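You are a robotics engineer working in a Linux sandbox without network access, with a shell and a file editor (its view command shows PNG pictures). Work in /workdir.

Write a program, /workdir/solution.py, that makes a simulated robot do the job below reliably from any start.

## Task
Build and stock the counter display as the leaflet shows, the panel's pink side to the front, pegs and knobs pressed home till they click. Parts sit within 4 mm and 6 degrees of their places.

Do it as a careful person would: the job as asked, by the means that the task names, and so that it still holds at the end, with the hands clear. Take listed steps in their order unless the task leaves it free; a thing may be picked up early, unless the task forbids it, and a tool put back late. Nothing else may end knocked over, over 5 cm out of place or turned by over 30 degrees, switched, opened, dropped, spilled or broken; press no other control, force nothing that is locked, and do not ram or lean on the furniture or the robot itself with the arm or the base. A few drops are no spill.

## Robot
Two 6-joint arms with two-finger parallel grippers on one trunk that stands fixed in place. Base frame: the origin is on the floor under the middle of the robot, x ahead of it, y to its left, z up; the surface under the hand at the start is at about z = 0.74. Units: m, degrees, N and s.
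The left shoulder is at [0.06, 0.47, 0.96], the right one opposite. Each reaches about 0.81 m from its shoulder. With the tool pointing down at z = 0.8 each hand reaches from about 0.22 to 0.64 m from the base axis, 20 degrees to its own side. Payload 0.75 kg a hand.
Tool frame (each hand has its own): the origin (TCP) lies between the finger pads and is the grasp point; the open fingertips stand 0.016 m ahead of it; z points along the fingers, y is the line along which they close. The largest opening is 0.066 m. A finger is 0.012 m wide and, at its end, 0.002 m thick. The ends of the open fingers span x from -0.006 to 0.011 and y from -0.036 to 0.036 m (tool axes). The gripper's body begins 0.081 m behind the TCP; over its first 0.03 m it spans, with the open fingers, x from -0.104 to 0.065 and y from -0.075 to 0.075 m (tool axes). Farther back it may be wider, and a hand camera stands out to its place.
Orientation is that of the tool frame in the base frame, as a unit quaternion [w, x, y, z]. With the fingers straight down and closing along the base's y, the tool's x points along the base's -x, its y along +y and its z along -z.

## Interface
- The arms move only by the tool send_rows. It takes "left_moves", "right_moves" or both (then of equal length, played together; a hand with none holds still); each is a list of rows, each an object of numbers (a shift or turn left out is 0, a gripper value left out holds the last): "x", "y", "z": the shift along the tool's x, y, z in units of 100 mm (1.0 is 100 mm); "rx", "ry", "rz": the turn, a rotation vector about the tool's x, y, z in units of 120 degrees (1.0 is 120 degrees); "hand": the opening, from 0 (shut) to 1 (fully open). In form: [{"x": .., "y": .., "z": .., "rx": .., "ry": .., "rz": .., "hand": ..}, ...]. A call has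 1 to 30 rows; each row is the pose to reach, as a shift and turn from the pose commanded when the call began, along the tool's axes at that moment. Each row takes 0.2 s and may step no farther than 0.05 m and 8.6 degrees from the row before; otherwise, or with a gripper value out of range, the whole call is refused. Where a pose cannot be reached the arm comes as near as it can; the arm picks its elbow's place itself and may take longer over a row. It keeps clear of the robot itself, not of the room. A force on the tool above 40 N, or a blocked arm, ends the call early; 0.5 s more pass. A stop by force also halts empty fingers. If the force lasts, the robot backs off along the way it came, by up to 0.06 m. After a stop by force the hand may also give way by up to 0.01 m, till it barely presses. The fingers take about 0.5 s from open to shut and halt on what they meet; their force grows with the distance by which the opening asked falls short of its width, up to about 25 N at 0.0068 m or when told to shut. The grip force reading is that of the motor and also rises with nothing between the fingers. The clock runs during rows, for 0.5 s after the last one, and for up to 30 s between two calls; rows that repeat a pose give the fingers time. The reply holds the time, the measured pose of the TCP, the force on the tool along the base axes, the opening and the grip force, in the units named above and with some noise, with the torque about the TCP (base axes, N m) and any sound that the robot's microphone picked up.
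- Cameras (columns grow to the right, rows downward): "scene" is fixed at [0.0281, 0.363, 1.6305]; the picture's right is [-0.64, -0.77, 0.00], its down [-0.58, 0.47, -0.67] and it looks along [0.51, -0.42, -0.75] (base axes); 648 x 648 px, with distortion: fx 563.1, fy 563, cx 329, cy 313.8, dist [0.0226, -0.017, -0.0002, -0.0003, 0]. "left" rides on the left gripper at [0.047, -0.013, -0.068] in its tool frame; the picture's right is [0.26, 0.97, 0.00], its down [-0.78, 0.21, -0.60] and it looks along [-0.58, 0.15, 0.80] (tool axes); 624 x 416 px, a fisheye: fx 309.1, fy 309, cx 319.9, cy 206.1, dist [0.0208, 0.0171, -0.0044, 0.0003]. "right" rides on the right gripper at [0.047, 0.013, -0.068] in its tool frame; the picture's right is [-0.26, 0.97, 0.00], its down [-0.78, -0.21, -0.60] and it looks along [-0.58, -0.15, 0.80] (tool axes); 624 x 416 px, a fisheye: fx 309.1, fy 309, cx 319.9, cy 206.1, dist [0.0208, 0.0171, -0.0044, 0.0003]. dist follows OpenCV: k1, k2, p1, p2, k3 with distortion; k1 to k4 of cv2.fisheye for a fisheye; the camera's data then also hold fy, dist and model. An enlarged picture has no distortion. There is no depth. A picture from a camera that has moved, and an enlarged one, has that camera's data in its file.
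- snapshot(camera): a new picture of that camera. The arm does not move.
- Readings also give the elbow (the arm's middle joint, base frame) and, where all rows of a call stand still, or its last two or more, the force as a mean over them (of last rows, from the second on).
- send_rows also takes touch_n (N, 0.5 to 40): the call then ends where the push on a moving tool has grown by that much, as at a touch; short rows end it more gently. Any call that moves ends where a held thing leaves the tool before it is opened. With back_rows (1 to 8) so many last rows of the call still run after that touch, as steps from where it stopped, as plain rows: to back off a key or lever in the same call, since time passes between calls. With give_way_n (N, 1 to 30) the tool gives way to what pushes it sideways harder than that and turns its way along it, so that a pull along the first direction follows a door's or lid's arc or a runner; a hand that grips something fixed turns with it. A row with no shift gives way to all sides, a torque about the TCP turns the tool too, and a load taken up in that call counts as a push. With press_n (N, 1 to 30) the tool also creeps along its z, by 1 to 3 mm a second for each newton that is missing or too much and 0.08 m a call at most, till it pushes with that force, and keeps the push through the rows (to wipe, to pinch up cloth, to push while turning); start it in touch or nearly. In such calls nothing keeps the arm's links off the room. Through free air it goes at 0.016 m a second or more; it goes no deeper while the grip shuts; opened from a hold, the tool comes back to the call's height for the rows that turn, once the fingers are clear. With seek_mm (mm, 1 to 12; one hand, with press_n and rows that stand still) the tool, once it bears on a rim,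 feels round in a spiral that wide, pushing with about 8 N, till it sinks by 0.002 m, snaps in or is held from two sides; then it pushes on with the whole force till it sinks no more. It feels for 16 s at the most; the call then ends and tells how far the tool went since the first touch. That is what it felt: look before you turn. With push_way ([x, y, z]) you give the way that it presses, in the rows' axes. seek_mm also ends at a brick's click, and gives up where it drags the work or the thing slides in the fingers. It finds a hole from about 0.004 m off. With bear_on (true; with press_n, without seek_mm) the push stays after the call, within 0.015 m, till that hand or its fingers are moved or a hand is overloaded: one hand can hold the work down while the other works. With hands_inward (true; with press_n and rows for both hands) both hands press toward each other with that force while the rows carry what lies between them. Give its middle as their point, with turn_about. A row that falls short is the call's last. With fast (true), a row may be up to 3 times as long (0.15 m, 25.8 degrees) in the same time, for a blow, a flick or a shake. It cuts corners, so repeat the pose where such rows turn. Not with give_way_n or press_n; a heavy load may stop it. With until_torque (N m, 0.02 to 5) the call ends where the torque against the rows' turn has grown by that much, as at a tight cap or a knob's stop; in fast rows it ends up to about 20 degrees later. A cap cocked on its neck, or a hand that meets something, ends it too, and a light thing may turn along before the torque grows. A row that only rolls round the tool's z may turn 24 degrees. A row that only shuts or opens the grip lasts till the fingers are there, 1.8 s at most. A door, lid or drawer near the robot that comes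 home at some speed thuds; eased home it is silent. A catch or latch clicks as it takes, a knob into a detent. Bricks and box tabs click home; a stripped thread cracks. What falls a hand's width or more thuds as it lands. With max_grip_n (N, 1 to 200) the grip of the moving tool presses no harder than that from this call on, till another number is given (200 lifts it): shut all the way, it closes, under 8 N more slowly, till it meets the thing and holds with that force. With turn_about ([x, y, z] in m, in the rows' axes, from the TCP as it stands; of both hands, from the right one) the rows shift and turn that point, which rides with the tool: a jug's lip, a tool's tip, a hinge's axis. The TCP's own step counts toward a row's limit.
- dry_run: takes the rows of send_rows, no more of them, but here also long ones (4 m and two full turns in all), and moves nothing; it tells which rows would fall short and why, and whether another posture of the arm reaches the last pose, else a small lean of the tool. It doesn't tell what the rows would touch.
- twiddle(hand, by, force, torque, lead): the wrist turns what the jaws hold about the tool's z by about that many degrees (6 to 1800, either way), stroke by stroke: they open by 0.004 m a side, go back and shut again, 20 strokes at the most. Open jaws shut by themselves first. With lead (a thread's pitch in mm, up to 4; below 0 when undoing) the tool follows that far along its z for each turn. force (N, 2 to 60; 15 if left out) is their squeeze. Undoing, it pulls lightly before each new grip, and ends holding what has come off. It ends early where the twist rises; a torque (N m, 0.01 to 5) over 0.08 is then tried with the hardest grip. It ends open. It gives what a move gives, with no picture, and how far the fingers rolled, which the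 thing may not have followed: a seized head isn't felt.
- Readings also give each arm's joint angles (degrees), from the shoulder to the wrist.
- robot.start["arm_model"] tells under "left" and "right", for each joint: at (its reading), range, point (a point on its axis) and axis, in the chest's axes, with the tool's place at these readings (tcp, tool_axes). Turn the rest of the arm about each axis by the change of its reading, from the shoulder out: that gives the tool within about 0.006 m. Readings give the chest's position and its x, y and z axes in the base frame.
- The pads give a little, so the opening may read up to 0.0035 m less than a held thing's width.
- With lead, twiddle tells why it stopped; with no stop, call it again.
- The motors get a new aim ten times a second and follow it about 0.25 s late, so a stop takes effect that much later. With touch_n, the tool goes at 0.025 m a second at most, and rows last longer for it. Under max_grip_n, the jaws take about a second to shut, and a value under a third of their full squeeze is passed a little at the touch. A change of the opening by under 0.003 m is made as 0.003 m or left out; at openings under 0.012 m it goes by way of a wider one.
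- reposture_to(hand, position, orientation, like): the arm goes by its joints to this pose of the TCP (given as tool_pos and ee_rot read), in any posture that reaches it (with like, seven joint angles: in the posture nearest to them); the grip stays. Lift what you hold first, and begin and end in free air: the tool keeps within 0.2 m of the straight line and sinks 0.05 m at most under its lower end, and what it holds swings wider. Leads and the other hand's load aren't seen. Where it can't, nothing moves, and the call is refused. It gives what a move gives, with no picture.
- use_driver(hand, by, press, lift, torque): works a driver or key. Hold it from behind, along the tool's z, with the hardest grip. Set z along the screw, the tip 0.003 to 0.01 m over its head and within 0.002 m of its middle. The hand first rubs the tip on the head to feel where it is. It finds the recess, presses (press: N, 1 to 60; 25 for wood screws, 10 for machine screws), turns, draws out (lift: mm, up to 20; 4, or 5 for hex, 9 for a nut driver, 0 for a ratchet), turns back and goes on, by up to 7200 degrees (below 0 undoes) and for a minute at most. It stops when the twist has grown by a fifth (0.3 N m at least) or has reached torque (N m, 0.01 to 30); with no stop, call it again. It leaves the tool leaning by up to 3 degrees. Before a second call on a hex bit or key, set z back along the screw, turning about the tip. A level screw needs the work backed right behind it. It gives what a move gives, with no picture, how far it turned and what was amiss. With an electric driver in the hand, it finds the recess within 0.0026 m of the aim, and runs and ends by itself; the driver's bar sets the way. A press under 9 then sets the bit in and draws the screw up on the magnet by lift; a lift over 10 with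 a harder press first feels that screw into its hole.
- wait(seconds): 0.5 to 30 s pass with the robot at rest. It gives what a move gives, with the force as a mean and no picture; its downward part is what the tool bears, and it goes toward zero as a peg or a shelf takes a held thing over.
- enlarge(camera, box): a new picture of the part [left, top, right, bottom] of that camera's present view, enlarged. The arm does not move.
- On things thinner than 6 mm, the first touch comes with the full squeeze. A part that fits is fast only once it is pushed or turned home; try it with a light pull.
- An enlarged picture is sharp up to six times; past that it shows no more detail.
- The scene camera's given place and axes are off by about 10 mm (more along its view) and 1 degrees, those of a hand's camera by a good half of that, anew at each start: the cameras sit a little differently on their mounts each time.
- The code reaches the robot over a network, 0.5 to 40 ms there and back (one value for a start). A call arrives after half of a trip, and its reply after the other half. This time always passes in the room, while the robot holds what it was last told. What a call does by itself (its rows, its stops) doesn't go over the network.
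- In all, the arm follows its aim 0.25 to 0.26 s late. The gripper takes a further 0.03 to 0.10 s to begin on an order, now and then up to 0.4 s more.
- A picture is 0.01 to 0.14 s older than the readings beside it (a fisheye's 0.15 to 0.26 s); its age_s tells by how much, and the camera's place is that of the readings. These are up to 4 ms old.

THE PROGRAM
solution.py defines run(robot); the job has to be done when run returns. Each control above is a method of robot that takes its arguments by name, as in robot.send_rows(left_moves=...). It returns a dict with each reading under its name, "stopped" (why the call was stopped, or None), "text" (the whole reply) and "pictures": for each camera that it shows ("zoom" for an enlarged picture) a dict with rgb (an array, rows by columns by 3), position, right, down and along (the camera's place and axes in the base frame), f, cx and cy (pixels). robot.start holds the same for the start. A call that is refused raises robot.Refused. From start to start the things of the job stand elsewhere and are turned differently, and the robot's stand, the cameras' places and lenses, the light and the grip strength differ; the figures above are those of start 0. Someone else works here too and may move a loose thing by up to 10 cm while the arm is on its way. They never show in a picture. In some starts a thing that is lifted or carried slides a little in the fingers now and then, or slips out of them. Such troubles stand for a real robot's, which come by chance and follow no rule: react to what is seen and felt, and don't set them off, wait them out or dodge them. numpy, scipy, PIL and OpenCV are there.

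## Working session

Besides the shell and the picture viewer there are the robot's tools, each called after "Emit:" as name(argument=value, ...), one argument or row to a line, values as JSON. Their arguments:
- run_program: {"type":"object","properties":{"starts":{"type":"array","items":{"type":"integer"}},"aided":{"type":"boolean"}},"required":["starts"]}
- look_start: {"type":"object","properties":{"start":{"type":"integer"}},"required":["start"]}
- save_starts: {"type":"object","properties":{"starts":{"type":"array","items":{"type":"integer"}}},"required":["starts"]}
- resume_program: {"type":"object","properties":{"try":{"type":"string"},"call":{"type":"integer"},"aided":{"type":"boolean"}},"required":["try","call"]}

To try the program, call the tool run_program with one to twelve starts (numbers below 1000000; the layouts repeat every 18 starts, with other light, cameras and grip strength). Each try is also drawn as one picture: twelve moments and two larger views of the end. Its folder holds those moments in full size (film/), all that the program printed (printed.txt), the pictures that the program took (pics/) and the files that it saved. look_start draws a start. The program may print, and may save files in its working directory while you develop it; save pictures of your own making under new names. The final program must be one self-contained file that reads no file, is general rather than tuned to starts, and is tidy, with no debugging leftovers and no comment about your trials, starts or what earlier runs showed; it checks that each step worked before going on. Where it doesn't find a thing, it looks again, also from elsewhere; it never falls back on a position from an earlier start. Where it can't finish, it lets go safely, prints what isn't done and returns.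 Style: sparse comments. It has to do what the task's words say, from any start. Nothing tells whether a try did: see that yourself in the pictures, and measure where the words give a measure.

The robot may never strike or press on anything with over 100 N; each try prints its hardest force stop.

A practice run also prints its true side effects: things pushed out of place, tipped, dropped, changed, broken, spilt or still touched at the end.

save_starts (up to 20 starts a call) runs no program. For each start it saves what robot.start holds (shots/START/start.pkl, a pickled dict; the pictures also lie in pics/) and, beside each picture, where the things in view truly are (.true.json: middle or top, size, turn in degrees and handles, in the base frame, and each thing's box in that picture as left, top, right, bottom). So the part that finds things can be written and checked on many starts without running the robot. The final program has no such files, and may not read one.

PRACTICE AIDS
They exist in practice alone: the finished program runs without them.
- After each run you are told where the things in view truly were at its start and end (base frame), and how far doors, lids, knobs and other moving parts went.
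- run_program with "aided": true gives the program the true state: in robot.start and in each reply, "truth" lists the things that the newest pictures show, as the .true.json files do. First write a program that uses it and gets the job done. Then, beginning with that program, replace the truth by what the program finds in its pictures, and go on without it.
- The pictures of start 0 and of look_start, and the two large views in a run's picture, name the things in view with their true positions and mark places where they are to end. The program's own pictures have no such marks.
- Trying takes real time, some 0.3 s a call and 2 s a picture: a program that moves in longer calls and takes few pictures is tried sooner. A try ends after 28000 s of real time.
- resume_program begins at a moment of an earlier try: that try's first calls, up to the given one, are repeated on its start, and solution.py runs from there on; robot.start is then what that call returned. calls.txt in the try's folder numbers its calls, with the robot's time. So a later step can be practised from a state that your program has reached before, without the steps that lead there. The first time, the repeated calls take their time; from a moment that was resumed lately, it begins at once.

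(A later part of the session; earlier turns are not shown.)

```bash
cd /workdir; cat src/05_arm.py src/06_motion.py
```

```text
# ---------------------------------------------------------------- an arm

UPPER, FOREARM, HAND = np.array([0.05955, 0, 0.3]), 0.3, 0.2
LIMITS = np.array([[-170, -100, 12, -165, 10, -170], [170, 68, 170, 165, 122, 170]]) * DEG
SAG = np.array([0, 1.44, 0.7, 5, 3.2, 5]) * DEG
FRICTION = np.array([0.13, 0.47, 0.35, 0.15, 0.2, 0.18]) * DEG
LOAD_FRICTION = np.array([0, 0.66, 0.1, 0, 0, 0]) * DEG
STIFFNESS = np.array([200, 200, 400, 56, 88, 56])
WANDER = variances(0.5, 0.12)
OPENING = 0.066
FINGER = finger_beads()


def leeway(q):
    """How far joints are from their limits, and from folding the gripper against the forearm."""
    folded = np.maximum(103 * DEG - q[..., 4], 100 * DEG - abs(q[..., 5]))
    return np.minimum(np.minimum(q - LIMITS[0], LIMITS[1] - q).min(-1), folded)


class Arm:
    """Kinematics and their errors. Joint angles are the motors' own unless they are called true."""

    def __init__(self, belief, side, start):
        self.belief, self.side, self.sign = belief, side, 1 if side == "left" else -1
        self.mirror = np.array([self.sign, 1, 1, self.sign, 1, self.sign])
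        self.shoulder = np.add(start["arm_model"][side]["point"][1], start["chest position"])
        self.slot = belief.enrol(self, 15)
        self.errors = np.zeros(15)  # each joint's offset, its give under weight, and the shoulder's shift
        belief.reset(self.slot, np.diag(np.r_[np.array([0.9, 0.4, 0.4, 3, 1.5, 3, 0, 0.3, 0.5, 4, 4, 4]) * DEG,
                                              [5 * MM] * 3] ** 2))
        self.palm = palm_beads(self.sign)
        self.load = None
        self.read(start)
        self.command, self.drift = self.flange(self.joints), np.zeros(6)
        self.calls = np.inf  # since the commanded pose was last known for sure
        self.tool, self.camera = Body(belief, side + " tool"), Body(belief, side)
        self.tool.put(self.pose, WANDER, self)
        self.mount = inv(self.command) @ camera_pose(start["pictures"][side])
        self.camera.put(self.tool.pose @ self.mount, variances(np.array([3.2, 3.2, 6.5]), 0.35), self.tool)

    def read(self, reply):
        w, x, y, z = reply[self.side + "_ee_rot"]
        reading = pose(reply[self.side + "_tool_pos"], Rotation.from_quat([x, y, z, w]).as_matrix())
        angles = np.delete(reply[self.side + "_joint angles"], 2) * DEG * self.mirror
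        reading[:3, :3] = between(reading, self.flange(angles), [0.4])[0, :3, :3]
        self.joints = self.refine(angles, reading)
        self.width = reply[self.side + "_grip_width"]
        self.force = np.array(reply.get(self.side + "_mean force", reply[self.side + "_wrist_force"]))

    def refine(self, joints, reading):
        """The joints near the given ones that lead to a pose that was read."""
        for _ in range(2):
            now = self.flange(joints)
            miss = np.r_[(reading - now)[:3, 3], rotvec(reading[:3, :3] @ now[:3, :3].T)]
            slope = self.jacobian(joints)
            joints = joints + np.linalg.solve(slope.T @ slope + 1e-5 * np.eye(6), slope.T @ miss)
        return joints

    def chain(self, q):
        """The points and directions of the six axes, and the tool's pose."""
        r1 = spin(2, -q[..., 0])
        r2 = r1 @ spin(1, q[..., 1])
        r3 = r2 @ spin(1, q[..., 2])
        r5 = r3 @ spin(2, -q[..., 3]) @ spin(1, q[..., 4])
        elbow = self.shoulder + r2 @ UPPER
        wrist = elbow + FOREARM * r3[..., 2]
        shoulder = np.broadcast_to(self.shoulder, elbow.shape)
        points = np.stack([shoulder, shoulder, elbow, wrist, wrist, wrist], -2)
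        axes = np.stack([-r1[..., 2], r1[..., 1], r1[..., 1], -r3[..., 2], r5[..., 1], -r5[..., 2]], -2)
        return points, axes, pose(wrist + HAND * r5[..., 2], r5 @ spin(2, -q[..., 5]))

    def flange(self, q):
        return self.chain(q)[2]

    def jacobian(self, q, point=None):
        points, axes, tool = self.chain(q)
        return np.vstack([np.cross(axes, (tool[:3, 3] if point is None else point) - points).T, axes.T])

    def weight(self, q):
        """The torque of the arm's own weight about each joint, in a measure of its own."""
        points, axes, tool = self.chain(q)
        masses = (points[..., 2, :], 1.0, 2), (points[..., 3, :], 0.7, 5), (apply(tool, (-0.012, 0, -0.12)), 1.0, 6)
        return sum(mass * (np.arange(6) < n) * (axes * np.cross(at[..., None, :] - points, -Z)).sum(-1)
                   for at, mass, n in masses)

    def true(self, q):
        return q + self.errors[:6] + self.errors[6:12] * self.weight(q)

    @property
    def pose(self):
        return shifted(self.flange(self.true(self.joints)), self.errors[12:])

    def slope(self):
        rows = np.zeros((6, len(self.belief.cov)))
        turns = self.jacobian(self.true(self.joints), -self.errors[12:])
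        rows[:, self.slot] = np.hstack([turns, turns * self.weight(self.joints), np.eye(6, 3)])
        return rows

    def correct(self, step):
        self.errors = self.errors + step

    def wander(self, since):
        """Lets the part of the tool's error that no joint explains change with the way gone."""
        keep = np.exp(-abs(self.joints - since).sum() / 1.2)
        self.belief.rewrite(self.tool.slot, keep * np.eye(len(self.belief.cov))[self.tool.slot])
        self.tool.local = nudge(keep * offset(np.eye(4), self.tool.local))
        self.tool.loosen((1 - keep ** 2) * WANDER)

    def tool_at(self, q):
        return shifted(self.flange(self.true(q)), self.errors[12:]) @ self.tool.local

    def solve(self, goal):
        """The joints that bring the tool to its true poses, and the slack (reachable if positive)."""
        goal = goal @ inv(self.tool.local)
        way = goal[..., :3, 3] - HAND * goal[..., :3, 2] - self.shoulder - self.errors[12:]
        upper, crank, span = norm(UPPER), np.arctan2(UPPER[0], UPPER[2]), norm(way)
        bend = np.arccos(np.clip((span ** 2 - upper ** 2 - FOREARM ** 2) / (2 * upper * FOREARM), -1, 1))
        q1, q3 = -bearing(way), bend + crank
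        q2 = np.arctan2(norm(way[..., :2]), way[..., 2]) - crank \
            - np.arctan2(FOREARM * np.sin(bend), upper + FOREARM * np.cos(bend))
        r = spin(1, -q2 - q3) @ spin(2, q1) @ goal[..., :3, :3]
        true = np.stack([q1, q2, q3, -bearing(r[..., :2, 2]), np.arccos(np.clip(r[..., 2, 2], -1, 1)),
                         -np.arctan2(r[..., 2, 1], -r[..., 2, 0])], -1)
        q = 2 * true - self.true(true)
        return q, np.minimum(leeway(q), (upper + FOREARM - 0.002 - span) / 0.06)

    def play(self, q):
        return FRICTION + LOAD_FRICTION * abs(self.weight(q))

    def rest(self, q):
        """The command under which the joints stay at q without leaning on their friction."""
        return q - SAG * self.weight(q) + self.drift

    def give(self, q, force):
        """What the command has to add for the tool to push with a force, and a torque if one follows it."""
        return self.jacobian(q)[:len(force)].T @ force / STIFFNESS

    def hand_beads(self, width):
        finger = FINGER + [0, width / 2, 0, 0]
        return np.vstack([finger, finger * [1, -1, 1, 1], self.palm])

    def beads(self, q, width=None, load=None):
        """Centres and radii of spheres that fill the arm and, if given, spheres that ride on the tool."""
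        points, _, tool = self.chain(self.true(q))
        hand = self.hand_beads(self.width if width is None else width)
        hand = hand if load is None else np.vstack([hand, load])
        shoulder, elbow, wrist = (points[..., k:k + 1, :] for k in (1, 2, 3))
        links = [shoulder + np.linspace(0, 1, 5)[:, None] * (elbow - shoulder),
                 elbow + np.linspace(0.12, 0.9, 8)[:, None] * (wrist - elbow)]
        centres = np.concatenate(links + [apply(tool @ self.tool.local, hand[:, :3])], -2)
        return centres + self.errors[12:], np.r_[0.07, 0.06, 0.06, 0.065, 0.05, [0.038] * 8, hand[:, 3]]

    def load_beads(self):
        if self.load:
            return np.column_stack([apply(self.load.local, self.load.beads[:, :3]), self.load.beads[:, 3]])

# ---------------------------------------------------------------- moving

EFFORT = np.array([0.55, 0.5, 0.4, 0.2, 0.22, 0.14])  # metres of way that a radian of each joint counts for
MARGIN = 0.022
PLATFORM_X, PLATFORM_Z = 0.185, 0.84


def eased(length):
    """Shares of a way that is `length` full steps long, slow at both ends."""
    steps = np.r_[0.5, np.ones(max(0, int(np.ceil(length - 1.45)))), 0.6, 0.27, 0.1]
    return np.cumsum(steps) / steps.sum()


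def strides(poses, step, turn_step):
    """The length of each move between poses, in steps of the given sizes."""
    turns = norm(rotvec(np.swapaxes(poses[:-1, :3, :3], 1, 2) @ poses[1:, :3, :3]))
    return np.maximum(norm(np.diff(poses[:, :3, 3], axis=0)) / step, turns / turn_step)


class Mover:
    """Drives the arms and keeps them off what is known of the room."""

    def __init__(self, robot):
        self.robot = robot
        self.belief = Belief()
        self.left, self.right = self.arms = [Arm(self.belief, side, robot.start) for side in ("left", "right")]
        self.things, self.fixtures = [], []
        self.heard = ""

    def other(self, arm):
        return self.right if arm is self.left else self.left

    # ------------------------------------------------------------ clearance

    def obstacles(self, skip=()):
        return [(body.shape, body.pose) for body in self.things + self.fixtures if body.known and body not in skip]

    def gaps(self, centres, radii, skip=(), arm=None, most=0.05, floor=TABLE):
        """For each set of spheres, its smallest gap to the room and to the given arm."""
        points = centres.reshape(-1, 3)
        sizes = np.broadcast_to(radii, centres.shape[:-1]).ravel()
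        x, y, z = points.T
        gap = np.minimum(np.minimum(z - floor, np.maximum(x - PLATFORM_X, z - PLATFORM_Z)) - sizes, most)

        def within(low, high):
            near = np.flatnonzero((z < high[2] + sizes + most) & (z > low[2] - sizes - most))
            reach = (sizes[near] + most)[:, None]
            return near[((points[near] > low - reach) & (points[near] < high + reach)).all(1)]

        for shape, place in self.obstacles(skip):
            corners = apply(place, np.vstack([solid.corners for solid in shape.solids]))
            near = within(corners.min(0), corners.max(0))
            if len(near):
                gap[near] = np.minimum(gap[near], shape.distance(apply(inv(place), points[near])) - sizes[near])
        if arm:
            theirs, their_radii = arm.beads(arm.joints)
            for part in np.array_split(np.arange(len(theirs)), [5, 13]):
                reach = their_radii[part, None]
                near = within((theirs[part] - reach).min(0), (theirs[part] + reach).max(0))
                if len(near):
                    apart = (cdist(points[near], theirs[part]) - their_radii[part]).min(1)
                    gap[near] = np.minimum(gap[near], apart - sizes[near] - 0.008)
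        return gap.reshape(centres.shape[:-1]).min(-1)

    def clearance(self, arm, q, width=None, load=None, skip=(), alone=False):
        centres, radii = arm.beads(q, width, load)
        return self.gaps(centres, radii, [*skip, arm.load], None if alone else self.other(arm))

    def route(self, arm, goal, skip=()):
        """Corner points of a free way in joint space."""
        ends = np.array([arm.joints, goal])
        load = arm.load_beads()
        room = self.clearance(arm, ends, None, load, skip)
        tools = arm.tool_at(ends)

        def free(a, b):
            q = np.linspace(a, b, int(norm((b - a) * EFFORT) / 0.012) + 2)
            gone = cdist(arm.tool_at(q)[:, :3, 3], tools[:, :3, 3])
            needed = np.minimum((room - 0.002 + 0.25 * gone).min(1), MARGIN)
            return (leeway(q) > min(0, leeway(ends).min() - 0.01)).all() and \
                (self.clearance(arm, q, None, load, skip) >= needed).all()

        if free(*ends):
            return [goal]
        for count in (50, 200, 500):
            moved = [shifted(tool, up * Z - back * tool[:3, 2] + inward * unit((arm.shoulder - tool[:3, 3]) * [1, 1, 0]))
                     for tool in tools for up, back, inward in grid((0, 0.03, 0.08, 0.16), (0, 0.05), (0, 0.08))[1:]]
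            q, slack = arm.solve(np.array(moved))
            drawn = ends[0] + RNG.uniform(-0.1, 1.1, (8 * count, 6)) * (ends[1] - ends[0])
            drawn += RNG.normal(size=drawn.shape) * [0.25, 0.35, 0.35, 0.3, 0.35, 0.4] - [0, 0.2, 0, 0, 0, 0]
            drawn = np.vstack([q[slack > 0], drawn[leeway(drawn) > 0][:3 * count]])
            nodes = np.vstack([ends, drawn[self.clearance(arm, drawn, None, load, skip) > MARGIN][:count + 30]])
            costs = cdist(nodes * EFFORT, nodes * EFFORT) + 0.04
            costs[0, 1] = costs[1, 0] = np.inf
            tried = set()
            while len(tried) < count:
                lengths, before = dijkstra(costs, indices=0, return_predecessors=True)
                if np.isinf(lengths[1]):
                    break
                way = [1]
                while way[0]:
                    way.insert(0, before[way[0]])
                for a, b in zip(way, way[1:]):
                    if (a, b) not in tried:
                        tried.add((a, b))
                        if not free(nodes[a], nodes[b]):
                            costs[a, b] = costs[b, a] = np.inf
                            break
                else:
                    return list(nodes[way[1:]])
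        raise Trouble(f"no free way for the {arm.side} arm")

    # ------------------------------------------------------------ commands

    def take(self, reply):
        for arm in self.arms:
            before = arm.joints
            arm.read(reply)
            arm.wander(before)
        self.heard += reply["text"]

    def send(self, arm, commands, hand=None, **options):
        """Plays joint commands as rows. Returns whether they all ran."""
        poses = [arm.command]
        for goal in arm.flange(np.array(commands)):
            n = int(strides(np.array([poses[-1], goal]), 0.049, 8.4 * DEG)[0]) + 1
            poses += list(between(poses[-1], goal, np.arange(1, n + 1) / n))
        while len(poses) > 1:
            twists = np.array([offset(poses[0], goal) for goal in poses[1:31]])
            twists = twists[:np.argmax(np.r_[norm(twists[:, 3:]) > 160 * DEG, True])]
            rows = [dict(zip(("x", "y", "z", "rx", "ry", "rz"), map(float, np.r_[t[:3] * 10, t[3:] / (120 * DEG)])))
                    for t in twists]
            if hand is not None:
                rows[0]["hand"] = float(np.clip(hand / OPENING, 0, 1))
            reply = self.robot.send_rows(**{arm.side + "_moves": rows}, **options)
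            self.take(reply)
            poses = poses[len(rows):]
            arm.command, arm.calls = poses[0], arm.calls + 1
            if reply["stopped"] or any(words in reply["text"] for words in ("stopped in row", "out of reach")):
                arm.command, arm.calls = arm.flange(arm.rest(arm.joints)), np.inf
                return False
        return True

    def follow(self, arm, path, force=None, hold=1, hand=None):
        """Leads the joints along a path, ahead of their sag and friction."""
        path = np.array(path)
        start, way = arm.joints, np.zeros(6)
        commands = []
        forces = np.broadcast_to(np.zeros(3) if force is None else force, (len(path), np.shape(force)[-1] if np.ndim(force) else 3))
        for before, q, push in zip([start, *path], path, forces):
            way = np.where(abs(q - before) > 2e-5, np.sign(q - before), way)
            commands.append(arm.rest(q) + way * arm.play(q) + arm.give(q, push))
        done = self.send(arm, commands + commands[-1:] * hold, hand)
        if done and force is None:
            moved = abs(path[-1] - path[max(-len(path), -5)]) > 0.8 * DEG
            arm.drift = arm.drift + 0.4 * moved * np.clip(path[-1] - arm.joints, -0.6 * DEG, 0.6 * DEG)
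        return done

    def resume(self, arm):
        """Makes the commanded pose known again."""
        goal = arm.flange(arm.rest(arm.joints) - arm.drift)
        x, y, z, w = Rotation.from_matrix(goal[:3, :3]).as_quat()
        try:
            self.take(self.robot.reposture_to(hand=arm.side, position=goal[:3, 3].tolist(), orientation=[w, x, y, z],
                                              like=np.insert(arm.joints * arm.mirror / DEG, 2, 0).tolist()))
        except self.robot.Refused:
            return
        arm.command, arm.drift, arm.calls = goal, np.zeros(6), 0

    def travel(self, arm, goal, skip=(), pace=1.0, hand=None):
        """Goes round the obstacles to a pose or to joint angles."""
        if arm.calls > 15:
            self.resume(arm)
        if np.ndim(goal) == 2:
            goal, slack = arm.solve(goal)
            if slack < -0.03:
                raise Trouble(f"out of the {arm.side} arm's reach")
        path = [arm.joints]
        for corner in self.route(arm, goal, skip):
            poses = arm.flange(np.linspace(path[-1], corner, 20))
            length = max(19 * strides(poses, 0.043, 7.5 * DEG).max(), abs(corner - path[-1]).max() / (9 * DEG))
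            path += list(path[-1] + eased(length / pace)[:, None] * (corner - path[-1]))
        if not self.follow(arm, path[1:], hand=hand):
            raise Trouble(f"the {arm.side} arm was stopped on its way")

    def line(self, arm, goal, step=0.012, force=None, hold=1):
        """Moves the tool straight to a true pose, with a force behind it if one is given."""
        start = arm.tool.pose
        length = strides(np.array([start, goal]), step, min(step / 0.18, 7 * DEG))[0]
        path, slack = arm.solve(between(start, goal, eased(length)))
        if slack[-1] < -0.12:
            raise Trouble(f"out of the {arm.side} arm's reach")
        return self.follow(arm, path, force, hold)

    def settle(self, arm, goal, point=(0, 0, 0), tolerance=0.6 * MM, lean=0.7 * DEG, tries=8, loose=None):
        """Corrects the tool till a point of it is where `goal` has it; along `loose` it matters less."""
        stretch = np.eye(3) - (0 if loose is None else 0.7 * np.outer(loose, loose))
        for _ in range(tries):
            q, now = arm.joints, arm.tool.pose
            miss, tilt = stretch @ (apply(goal, point) - apply(now, point)), rotvec(goal[:3, :3] @ now[:3, :3].T)
            if norm(miss) < tolerance and norm(tilt) < lean:
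                return True
            slope = arm.jacobian(arm.true(q), apply(now, point) - arm.errors[12:])
            weight = 0.6 * tolerance / lean
            rows = np.vstack([stretch @ slope[:3], weight * slope[3:]])
            wish = np.r_[miss, weight * tilt * (norm(tilt) > 0.6 * lean)]
            step = np.linalg.solve(rows.T @ rows + np.diag([1e-5, 1e-3, 1e-5, 2e-3, 2e-3, 1e-4]), rows.T @ wish)
            step *= abs(step) * norm(rows.T) > 0.25 * tolerance
            held = arm.refine(q, arm.command) - arm.rest(q)
            edge = np.sign(step) * arm.play(q)
            held = np.where((edge - held) * step > 0, held + 0.85 * (edge - held), held)
            if not self.send(arm, [arm.rest(q) + held + step] * 2):
                break
        return False

    def grip(self, arm, width, force=None):
        options = {} if force is None else {"max_grip_n": force}
        self.send(arm, [arm.refine(arm.joints, arm.command)], width, **options)

    def relax(self, arm):
        """Takes the push off the tool."""
        self.send(arm, [arm.rest(arm.joints)] * 2)

    def park(self, arm):
        self.travel(arm, aim((0.27, 0.45 * arm.sign, 1.07), 0, 5 * DEG))
```

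```bash
cd /workdir; cat src/07_looking.py src/08_finding.py
```

```text
# ---------------------------------------------------------------- looking

FLOOR = variances(0.12, 0.08)
CELL = 0.004
MAP_X, MAP_Y = np.arange(0.16, 0.86, CELL), np.arange(-0.62, 0.56, CELL)


class Shot:
    """A view, with its camera and the arms as they stood."""

    def __init__(self, view, camera, arms):
        self.view, self.camera = view, camera
        self.stance = [(arm.joints, arm.width) for arm in arms]


def shadowed(points, eyes, centres, radii):
    """Whether any of the spheres lies between each point and its eye."""
    eyes = np.broadcast_to(eyes, points.shape)
    way, length = unit(points - eyes), norm(points - eyes)[:, None]
    reach = way @ centres.T - (way * eyes).sum(1)[:, None]
    along = np.clip(reach, 0, length)
    return (cdist(eyes, centres, "sqeuclidean") - 2 * along * reach + along ** 2 < radii ** 2).any(1)


class Watcher(Mover):
    """Takes pictures and lets the belief learn from them."""

    def __init__(self, robot):
        super().__init__(robot)
        pictures = robot.start["pictures"]
        self.scene = Body(self.belief, "scene")
        self.scene.put(camera_pose(pictures["scene"]), variances(np.array([8, 8, 16]), 0.8))
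        self.lenses = {name: View(picture) for name, picture in pictures.items()}
        self.gains = {name: 1.0 for name in pictures}

    def owner(self, camera):
        return next((arm for arm in self.arms if arm.camera is camera), None)

    def picture(self, camera, target=None, radius=None):
        """A new picture, enlarged round a point of the room if one is given."""
        lens, zoom = self.lenses[camera.name], None
        if target is not None:
            seen = apply(inv(camera.pose), target)
            half = max(lens.width / 12, lens.focal[0] * radius / norm(seen))
            if half < 0.42 * lens.height:
                middle = np.clip(lens.project(seen), half, [lens.width - half, lens.height - half])
                zoom = [int(v) for v in (*(middle - half), *(middle + half))]
        reply = self.robot.enlarge(camera=camera.name, box=zoom) if zoom else self.robot.snapshot(camera=camera.name)
        picture = next(iter(reply["pictures"].values()))
        arm = self.owner(camera)
        if arm:
            arm.joints = arm.refine(arm.joints, camera_pose(picture) @ inv(arm.mount))
        return picture

    def shoot(self, camera, target=None, radius=None):
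        return Shot(View(self.picture(camera, target, radius), self.gains[camera.name]), camera, self.arms)

    def balance(self, camera, pictures):
        """Sets a camera's colour gains so that the table has its usual colour."""
        colours = []
        for picture in pictures:
            view = View(picture)
            pixels = view.project(apply(inv(camera_pose(picture)), grid(MAP_X[20:130:2], MAP_Y[40:250:2], [TABLE])))
            column, row = pixels[view.shows(pixels)].astype(int).T
            seen = view.rgb[row, column]
            colours.append(seen[(seen[:, 1] > 1.04 * seen[:, 0]) & (seen[:, 1] > 0.27) & (seen[:, 1] < 0.93)])
        colours = np.concatenate(colours)
        if len(colours) > 50:
            tint = TABLE_COLOUR / np.median(colours / colours[:, 1:2], 0)
            self.gains[camera.name] = tint * 0.55 / np.median(colours[:, 1])

    def recall(self, stance):
        for arm, (joints, width) in zip(self.arms, stance):
            before, arm.joints, arm.width = arm.joints, joints, width
            arm.wander(before)

    def blinds(self, camera):
        """The robot's spheres that can stand before a camera."""
        spheres = []
        for arm in self.arms:
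            centres, radii = arm.beads(arm.joints)
            part = slice(13, 13 + 2 * len(FINGER)) if arm.camera is camera else slice(None)
            spheres.append(np.column_stack([centres, radii + 0.0008])[part])
        return np.vstack(spheres)

    def covered(self, points, eyes, spheres, skip=()):
        hidden = shadowed(points, eyes, spheres[:, :3], spheres[:, 3]) | (points[:, 2] < TABLE - 0.002)
        for shape, place in self.obstacles(skip):
            back = inv(place)
            for solid in shape.solids:
                hidden |= solid.blocks(apply(back, points), apply(back, eyes))
        return hidden

    def study(self, shot, body, least=0.5):
        """Fits a body to a shot; learns from it if the picture bears out enough of the body's edges.
        Returns that share and the number of those edge points, or None if the body is out of sight."""
        camera = shot.camera.pose
        rows, spheres = body.slope_from(shot.camera), self.blinds(shot.camera)
        blur = 0.5 * norm(body.position - camera[:3, 3]) / shot.view.focal[0] / MM
        floor = FLOOR + variances(blur, blur * MM / body.shape.radius() / DEG)
        found = match(shot.view, body.shape, inv(camera) @ body.pose, rows @ self.belief.cov @ rows.T + floor,
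                      lambda points: self.covered(apply(camera, points), camera[:3, 3], spheres, [body]))
        if found is None:
            return None
        if found[2] >= least:
            self.belief.learn(rows, found[0], found[1], floor)
        return found[2], found[3]

    def look(self, camera, bodies, target=None, radius=None):
        shot = self.shoot(camera, target, radius)
        return [self.study(shot, body) for body in bodies if body.known]

    def calibrate(self, arm, shot):
        """Finds where a hand's camera sits, from its view of the fingers."""
        arm.tool.shape = fingers_shape(arm.width)
        rows = arm.tool.slope_from(arm.camera)
        found = match(shot.view, arm.tool.shape, inv(arm.camera.local), rows @ self.belief.cov @ rows.T + FLOOR,
                      lambda points: np.zeros(len(points), bool))
        if found and found[2] > 0.75:
            self.belief.learn(rows, found[0], found[1], FLOOR / 4)
            return True
        return False

    def vantage(self, arm, points, rate, near=0.13, far=0.28, skip=()):
        """Joints from which an arm's camera sees the points; rate scores the directions towards it."""
        points = np.reshape(points, (-1, 3))
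        count = 6000
        ways, reach = unit(RNG.normal(size=(count, 3)) + 0.4 * Z), RNG.uniform(near, far, count)
        eyes = points.mean(0) + ways * reach[:, None]
        gaze = frame(arm.camera.local[:3, 3], (-0.36, 0.12 * arm.sign, 0.92), Y)
        q, slack = arm.solve(frame(eyes, -ways, RNG.normal(size=(count, 3))) @ inv(gaze))
        score = rate(ways) - 2.0 * reach - 0.5 * norm((q - arm.joints) * EFFORT)
        order = np.argsort(-score)
        order = order[(slack[order] > 0.08) & np.isfinite(score[order])][:400]
        other = self.other(arm)
        spheres = np.column_stack(other.beads(other.joints))
        ends = (points + 0.004 * ways[order, None]).reshape(-1, 3)
        hidden = self.covered(ends, np.repeat(eyes[order], len(points), 0), spheres, skip).reshape(-1, len(points)).mean(1)
        room = self.clearance(arm, q[order], None, arm.load_beads())
        score = np.where(room > MARGIN, score[order] - 3 * hidden, -np.inf)
        if not len(order) or np.isinf(score.max()):
            raise Trouble(f"the {arm.side} hand finds no place to look from")
        return q[order[score.argmax()]]

    # ------------------------------------------------------------ searching

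    def chart(self, shots, colour, *heights):
        """How well the shots agree that each place of the table has a colour at all the given heights."""
        total, count = np.zeros((2, len(heights), len(MAP_X), len(MAP_Y)), np.float32)
        for k, height in enumerate(heights):
            for shot in shots:
                view = shot.view
                pixels = view.project(apply(inv(shot.place), grid(MAP_X, MAP_Y, [height]))).reshape(len(MAP_X), -1, 2)
                weight = view.shows(pixels) * view.sample(shot.clear, pixels)
                total[k] += weight * np.log(0.1 + 0.9 * view.sample(view.like(colour), pixels))
                count[k] += weight
        agreed = (np.exp(total / np.maximum(count, 1e-6)) - 0.1) / 0.9
        return (np.clip(agreed, 0, 1) * np.clip(count - 0.5, 0, 1)).prod(0) ** (1 / len(heights))

    def frame_shots(self, shots):
        """Notes for each shot where its camera was, and where the robot did not hide the room."""
        now = Shot(None, None, self.arms).stance
        for shot in shots:
            self.recall(shot.stance)
            shot.place, shot.clear = shot.camera.pose, np.ones(shot.view.rgb.shape[:2], np.float32)
            spheres = self.blinds(shot.camera)
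            centres = apply(inv(shot.place), spheres[:, :3])
            rims = centres[:, None] + (1.15 * spheres[:, 3] + 0.002)[:, None, None] * \
                np.array([ring_of(unit(centre), 10) for centre in centres])
            for rim in shot.view.project(rims[(rims[..., 2] > 0.002).all(1)]):
                cv2.fillConvexPoly(shot.clear, np.clip(rim, -9999, 9999).astype(np.int32), 0)
        self.recall(now)


def spots(chart, length, width=None, rim=8.0, most=1, row=(0,)):
    """The best places (score, x, y, yaw) on a chart for a rectangle, for several of them side by side
    in a row, or for a disc if it has no width."""
    half = int((length / 2 + max(row) + 2 * rim) * MM / CELL)
    points = grid(*[np.arange(-half, half + 1)] * 2) * CELL / MM
    yaws = np.arange(0, 180, min(15.0, 450 / (length / 2 + max(row)))) * DEG if width else np.zeros(1)
    scores = []
    for yaw in yaws:
        turned = points @ spin(2, yaw)[:2, :2]
        outside = np.min([(abs(turned - [0, side]) - [length / 2, width / 2]).max(1) for side in row], 0) \
            if width else norm(points) - length / 2
        inner, outer = np.clip(0.5 - outside / 4, 0, 1), (outside > rim / 2) & (outside < 1.5 * rim)
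        kernel = (inner / inner.sum() - outer / outer.sum()).reshape(2 * half + 1, -1).astype(np.float32)
        scores.append(cv2.filter2D(chart, -1, kernel, borderType=cv2.BORDER_CONSTANT))
    best, turned = np.max(scores, 0), yaws[np.argmax(scores, 0)]
    found = []
    for _ in range(most):
        i, j = np.unravel_index(best.argmax(), best.shape)
        found.append((best[i, j], MAP_X[i], MAP_Y[j], turned[i, j]))
        cv2.circle(best, (int(j), int(i)), int(max(20, 0.6 * (width or length)) * MM / CELL), -1, -1)
    return found

# ---------------------------------------------------------------- finding the parts

SURVEY = np.array([[10, 23, 61, -2, 102, -70], [52, 20, 54, -26, 103, -56], [35, 26, 55, 25, 103, 20],
                   [37, 35, 34, 24, 100, 64], [42, 25, 55, 4, 76, 121]]) * DEG
CARD_ORDER = ("red", "yellow", "blue", "purple")  # left to right, as on the leaflet
TUB_ORDER = ("black", "orange", "green")


def standing(x, y, z, yaw):
    return pose((x, y, z), spin(2, yaw))


def facing(x, y, yaw):
    """Of yaw and its opposite, the one that turns a thing's front to the robot."""
    return yaw + np.pi * (heading(yaw + np.pi / 2) @ (x, y, 0) < 0)


def level(shift, yaw, lean=0.1, height=0.2):
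    """The covariance of a thing that stands on a known surface."""
    return variances(np.array([shift, shift, height]), np.array([lean, lean, yaw]))


class Finder(Watcher):
    """Finds the parts on the table."""

    def __init__(self, robot):
        super().__init__(robot)

        def part(name, shape):
            self.things.append(Body(self.belief, name, shape))
            return self.things[-1]

        self.base, self.panel, self.header = (part(name, shape()) for name, shape in (
            ("base", base_shape), ("panel", panel_shape), ("header", header_shape)))
        self.posts = [part("post", post_shape()) for _ in range(2)]
        self.pegs = [part("peg", peg_shape()) for _ in range(4)]
        self.cards = [part(colour + " card", card_shape(colour)) for colour in CARD_ORDER]
        self.knobs = [part("knob", knob_shape()) for _ in range(2)]
        self.tubs = [part(colour + " tub", tub_shape(colour)) for colour in TUB_ORDER]

    def review(self, body, shots, least=0.5):
        """Fits a body to earlier shots. Returns how many edge points bear it out, and what share they are."""
        now, good, total = Shot(None, None, self.arms).stance, 0.0, 1e-6
        for shot in shots:
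            self.recall(shot.stance)
            found = self.study(shot, body, least)
            if found:
                good, total = good + found[1] * (found[0] >= least), total + found[1] / max(found[0], 0.05)
        self.recall(now)
        return good, good / total

    def identify(self, bodies, guesses, cov, shots, least=0.5):
        """Keeps the guess at the bodies' poses that the shots bear out best, if any is good enough."""
        before = self.belief.save()
        best = (0.0, before)
        for guess in guesses:
            for body, place in zip(bodies, guess):
                body.put(place, cov)
            ahead = sorted(shots, key=lambda shot: -apply(inv(shot.place), guess[0][:3, 3])[2] /
                           norm(shot.place[:3, 3] - guess[0][:3, 3]) ** 1.5)
            good, share = np.mean([self.review(body, ahead, least) for body in bodies], 0)
            if good * share > best[0] and share > 0.7 * least:
                best = (good * share, self.belief.save())
            self.belief.restore(before)
        self.belief.restore(best[1])
        return best[0] > 0

    def vacant(self, height, margin=0.004):
        """The places of a chart that nothing known takes up."""
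        points = grid(MAP_X, MAP_Y, [height])[:, None]
        return (self.gaps(points, 0.0) > margin).reshape(len(MAP_X), -1)

    def fix(self, name, shape, place, beside):
        """Notes a fixture, whose place is as well known as that of a part beside it."""
        body = Body(self.belief, name, shape)
        body.put(standing(*place[:2, 3], TABLE, bearing(place[:3, 0])), np.zeros((6, 6)), beside)
        body.attach(None)
        self.fixtures.append(body)

    def find_base(self, shots):
        height = TABLE + BASE_HEIGHT * MM
        for _, x, y, yaw in spots(self.chart(shots, "white", height), 330, 150, 20, 3):
            if self.identify([self.base], [[standing(x, y, height, yaw + half)] for half in (0, np.pi)],
                             level(20, 5), shots, 0.65):
                return

    def find_sheets(self, shots):
        _, x, y, yaw = spots(self.chart(shots, "pink", 0.80, 0.865), 273, 30, 16)[0]
        if self.identify([self.panel], [[standing(x, y, 0.875, facing(x, y, yaw))]], level(10, 2, 2.0, 1.5), shots):
            foot = self.panel.pose @ pose(-PANEL_HEIGHT * MM * Z)
            beside = standing(*apply(foot, -0.048 * Y)[:2], 0.794, bearing(foot[:3, 0]))
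            if self.identify([self.header], [[beside]], level(5, 1, 2.0, 1.5), shots, 0.4):
                self.fix("rack", rack_shape(146, 39, 18), self.header.pose @ pose(0.026 * Y), self.header)

    def find_posts(self, shots):
        ends = np.array(spots(self.chart(shots, "wood", 0.84, 0.89, 0.94), 22, most=2))[:, 1:3]
        yaw = bearing(ends[1] - ends[0]) + np.pi / 2
        guesses = [[standing(x, y, 0.954, yaw + half) @ pose(-4 * MM * X) for x, y in ends] for half in (0, np.pi)]
        if self.identify(self.posts, guesses, level(4, 4, 0.7, 1.0), shots):
            self.fix("rack", rack_shape(56, 21, 34), standing(*ends.mean(0), 0, yaw + np.pi / 2), self.posts[0])

    def find_cards(self, shots):
        found = np.array([spots(self.chart(shots, card.shape.colour, 0.775, 0.815), 48, 8)[0] for card in self.cards])
        middle, square = found[:, 1:3].mean(0), cv2.minAreaRect(found[:, 1:3].astype(np.float32))[2] * DEG
        yaw = max((square, square + np.pi / 2), key=lambda yaw: np.cos(2 * (found[:, 3] - yaw)).sum())
        yaw = facing(*middle, yaw)
        if self.identify(self.cards, [[standing(x, y, 0.8105, yaw) for _, x, y, _ in found]], level(2, 2, 1.5, 1.0), shots):
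            self.fix("rack", rack_shape(76, 46, 13), standing(*middle, 0, yaw), self.cards[0])

    def find_pegs(self, shots):
        chart = self.chart(shots, "steel", 0.761) * self.vacant(0.765, 0.01)
        row = np.array([-69, -23, 23, 69])
        _, x, y, yaw = spots(chart, 52, 10, row=row)[0]
        places = (x, y, 0.7605) + row[:, None] * MM * heading(yaw + np.pi / 2)
        guesses = [[frame(place, heading(yaw + half), Z) @ pose(0.023 * Z) for place in places] for half in (0, np.pi)]
        if self.identify(self.pegs, guesses, variances(np.array([2.5, 0.7, 3]), np.array([1.5, 3, 0])), shots):
            self.fix("rack", rack_shape(84, 13, 16), standing(x, y, 0, yaw + np.pi / 2), self.pegs[0])

    def find_rest(self, shots):
        """Notes the low rack that may be empty, and the leaflet."""
        score, x, y, yaw = spots(self.chart(shots, "wood", 0.748) * self.vacant(0.747, 0.006), 88, 32)[0]
        if score > 0.35:
            self.fix("rack", rack_shape(45, 16, 8), standing(x, y, 0, yaw), self.base)
        paper = cv2.blur(self.chart(shots, "white", 0.745) * self.vacant(0.765, 0.02), (3, 3)) > 0.45
        outlines = cv2.findContours(paper.astype(np.uint8), cv2.RETR_EXTERNAL, cv2.CHAIN_APPROX_SIMPLE)[0]
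        if outlines:
            hull = cv2.approxPolyDP(cv2.convexHull(max(outlines, key=cv2.contourArea)), 2, True)[:, 0]
            hull = np.column_stack([MAP_X[hull[:, 1]], MAP_Y[hull[:, 0]]])
            a, b = max(zip(hull, np.roll(hull, 1, 0)),
                       key=lambda ends: np.ptp(ends, 0)[1] * (np.mean(ends, 0)[0] < hull[:, 0].max() - 0.02))
            half = norm(b - a) / 2 / MM + 10
            board = [(u, v, z) for u in (-half, half + 80) for v, z in ((0, 0), (80, 300), (200, 0))]
            middle = (a + b) / 2
            self.fix("leaflet", Shape("white").block(board, False),
                     standing(*middle, 0, facing(*middle, bearing(b - a))), self.base)

    def find_knob(self, knob, shots):
        chart = self.chart(shots, "pink", 0.755) * self.vacant(0.76)
        for score, x, y, _ in spots(chart, 26, most=3):
            if score > 0.2 and self.identify([knob], [[pose((x, y, 0.754))]], variances(3, 0), shots):
                return

    def find_tub(self, tub, shots):
        chart = self.chart(shots, tub.shape.colour, 0.782) * self.vacant(0.77)
        for score, x, y, _ in spots(chart, 42, most=4):
            if score > 0.08 and self.identify([tub], [[pose((x, y, 0.782))]], level(3, 0, 0.3, 0.5), shots):
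                return

    def find_all(self, shots):
        searches = [([self.base], self.find_base), ([self.panel, self.header], self.find_sheets),
                    (self.posts, self.find_posts), (self.cards, self.find_cards), (self.pegs, self.find_pegs)]
        for bodies, find in searches:
            if not all(body.known for body in bodies):
                self.frame_shots(shots)
                find(shots)
        if len(self.fixtures) == 4:
            self.find_rest(shots)
        for bodies, find in ((self.tubs, self.find_tub), (self.knobs, self.find_knob)):
            for body in bodies:
                if not body.known:
                    find(body, shots)

    def survey(self):
        """Looks over the whole table with both hands, and again from other places for what is missing."""
        shots = []
        for attempt in range(3):
            pictures = []
            for arm in self.arms:
                self.park(self.other(arm))
                for joints in SURVEY:
                    joints = (joints + attempt * RNG.uniform(-1, 1, 6) * [0.12, 0, 0, 0.15, 0, 0.3]) * arm.mirror
                    self.travel(arm, joints - (0, 0.05 * attempt, 0, 0, 0, 0), hand=OPENING)
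                    pictures.append((arm, self.picture(arm.camera), Shot(None, arm.camera, self.arms)))
                self.balance(arm.camera, [picture for owner, picture, _ in pictures if owner is arm])
            self.park(self.right)
            for arm, picture, shot in pictures:
                shot.view, arm.width = View(picture, self.gains[arm.side]), shot.stance[arm is self.right][1]
                self.calibrate(arm, shot)
                shots.append(shot)
            self.find_all(shots)
            if all(body.known for body in self.things):
                return
        raise Trouble("not found: " + ", ".join(body.name for body in self.things if not body.known))
```

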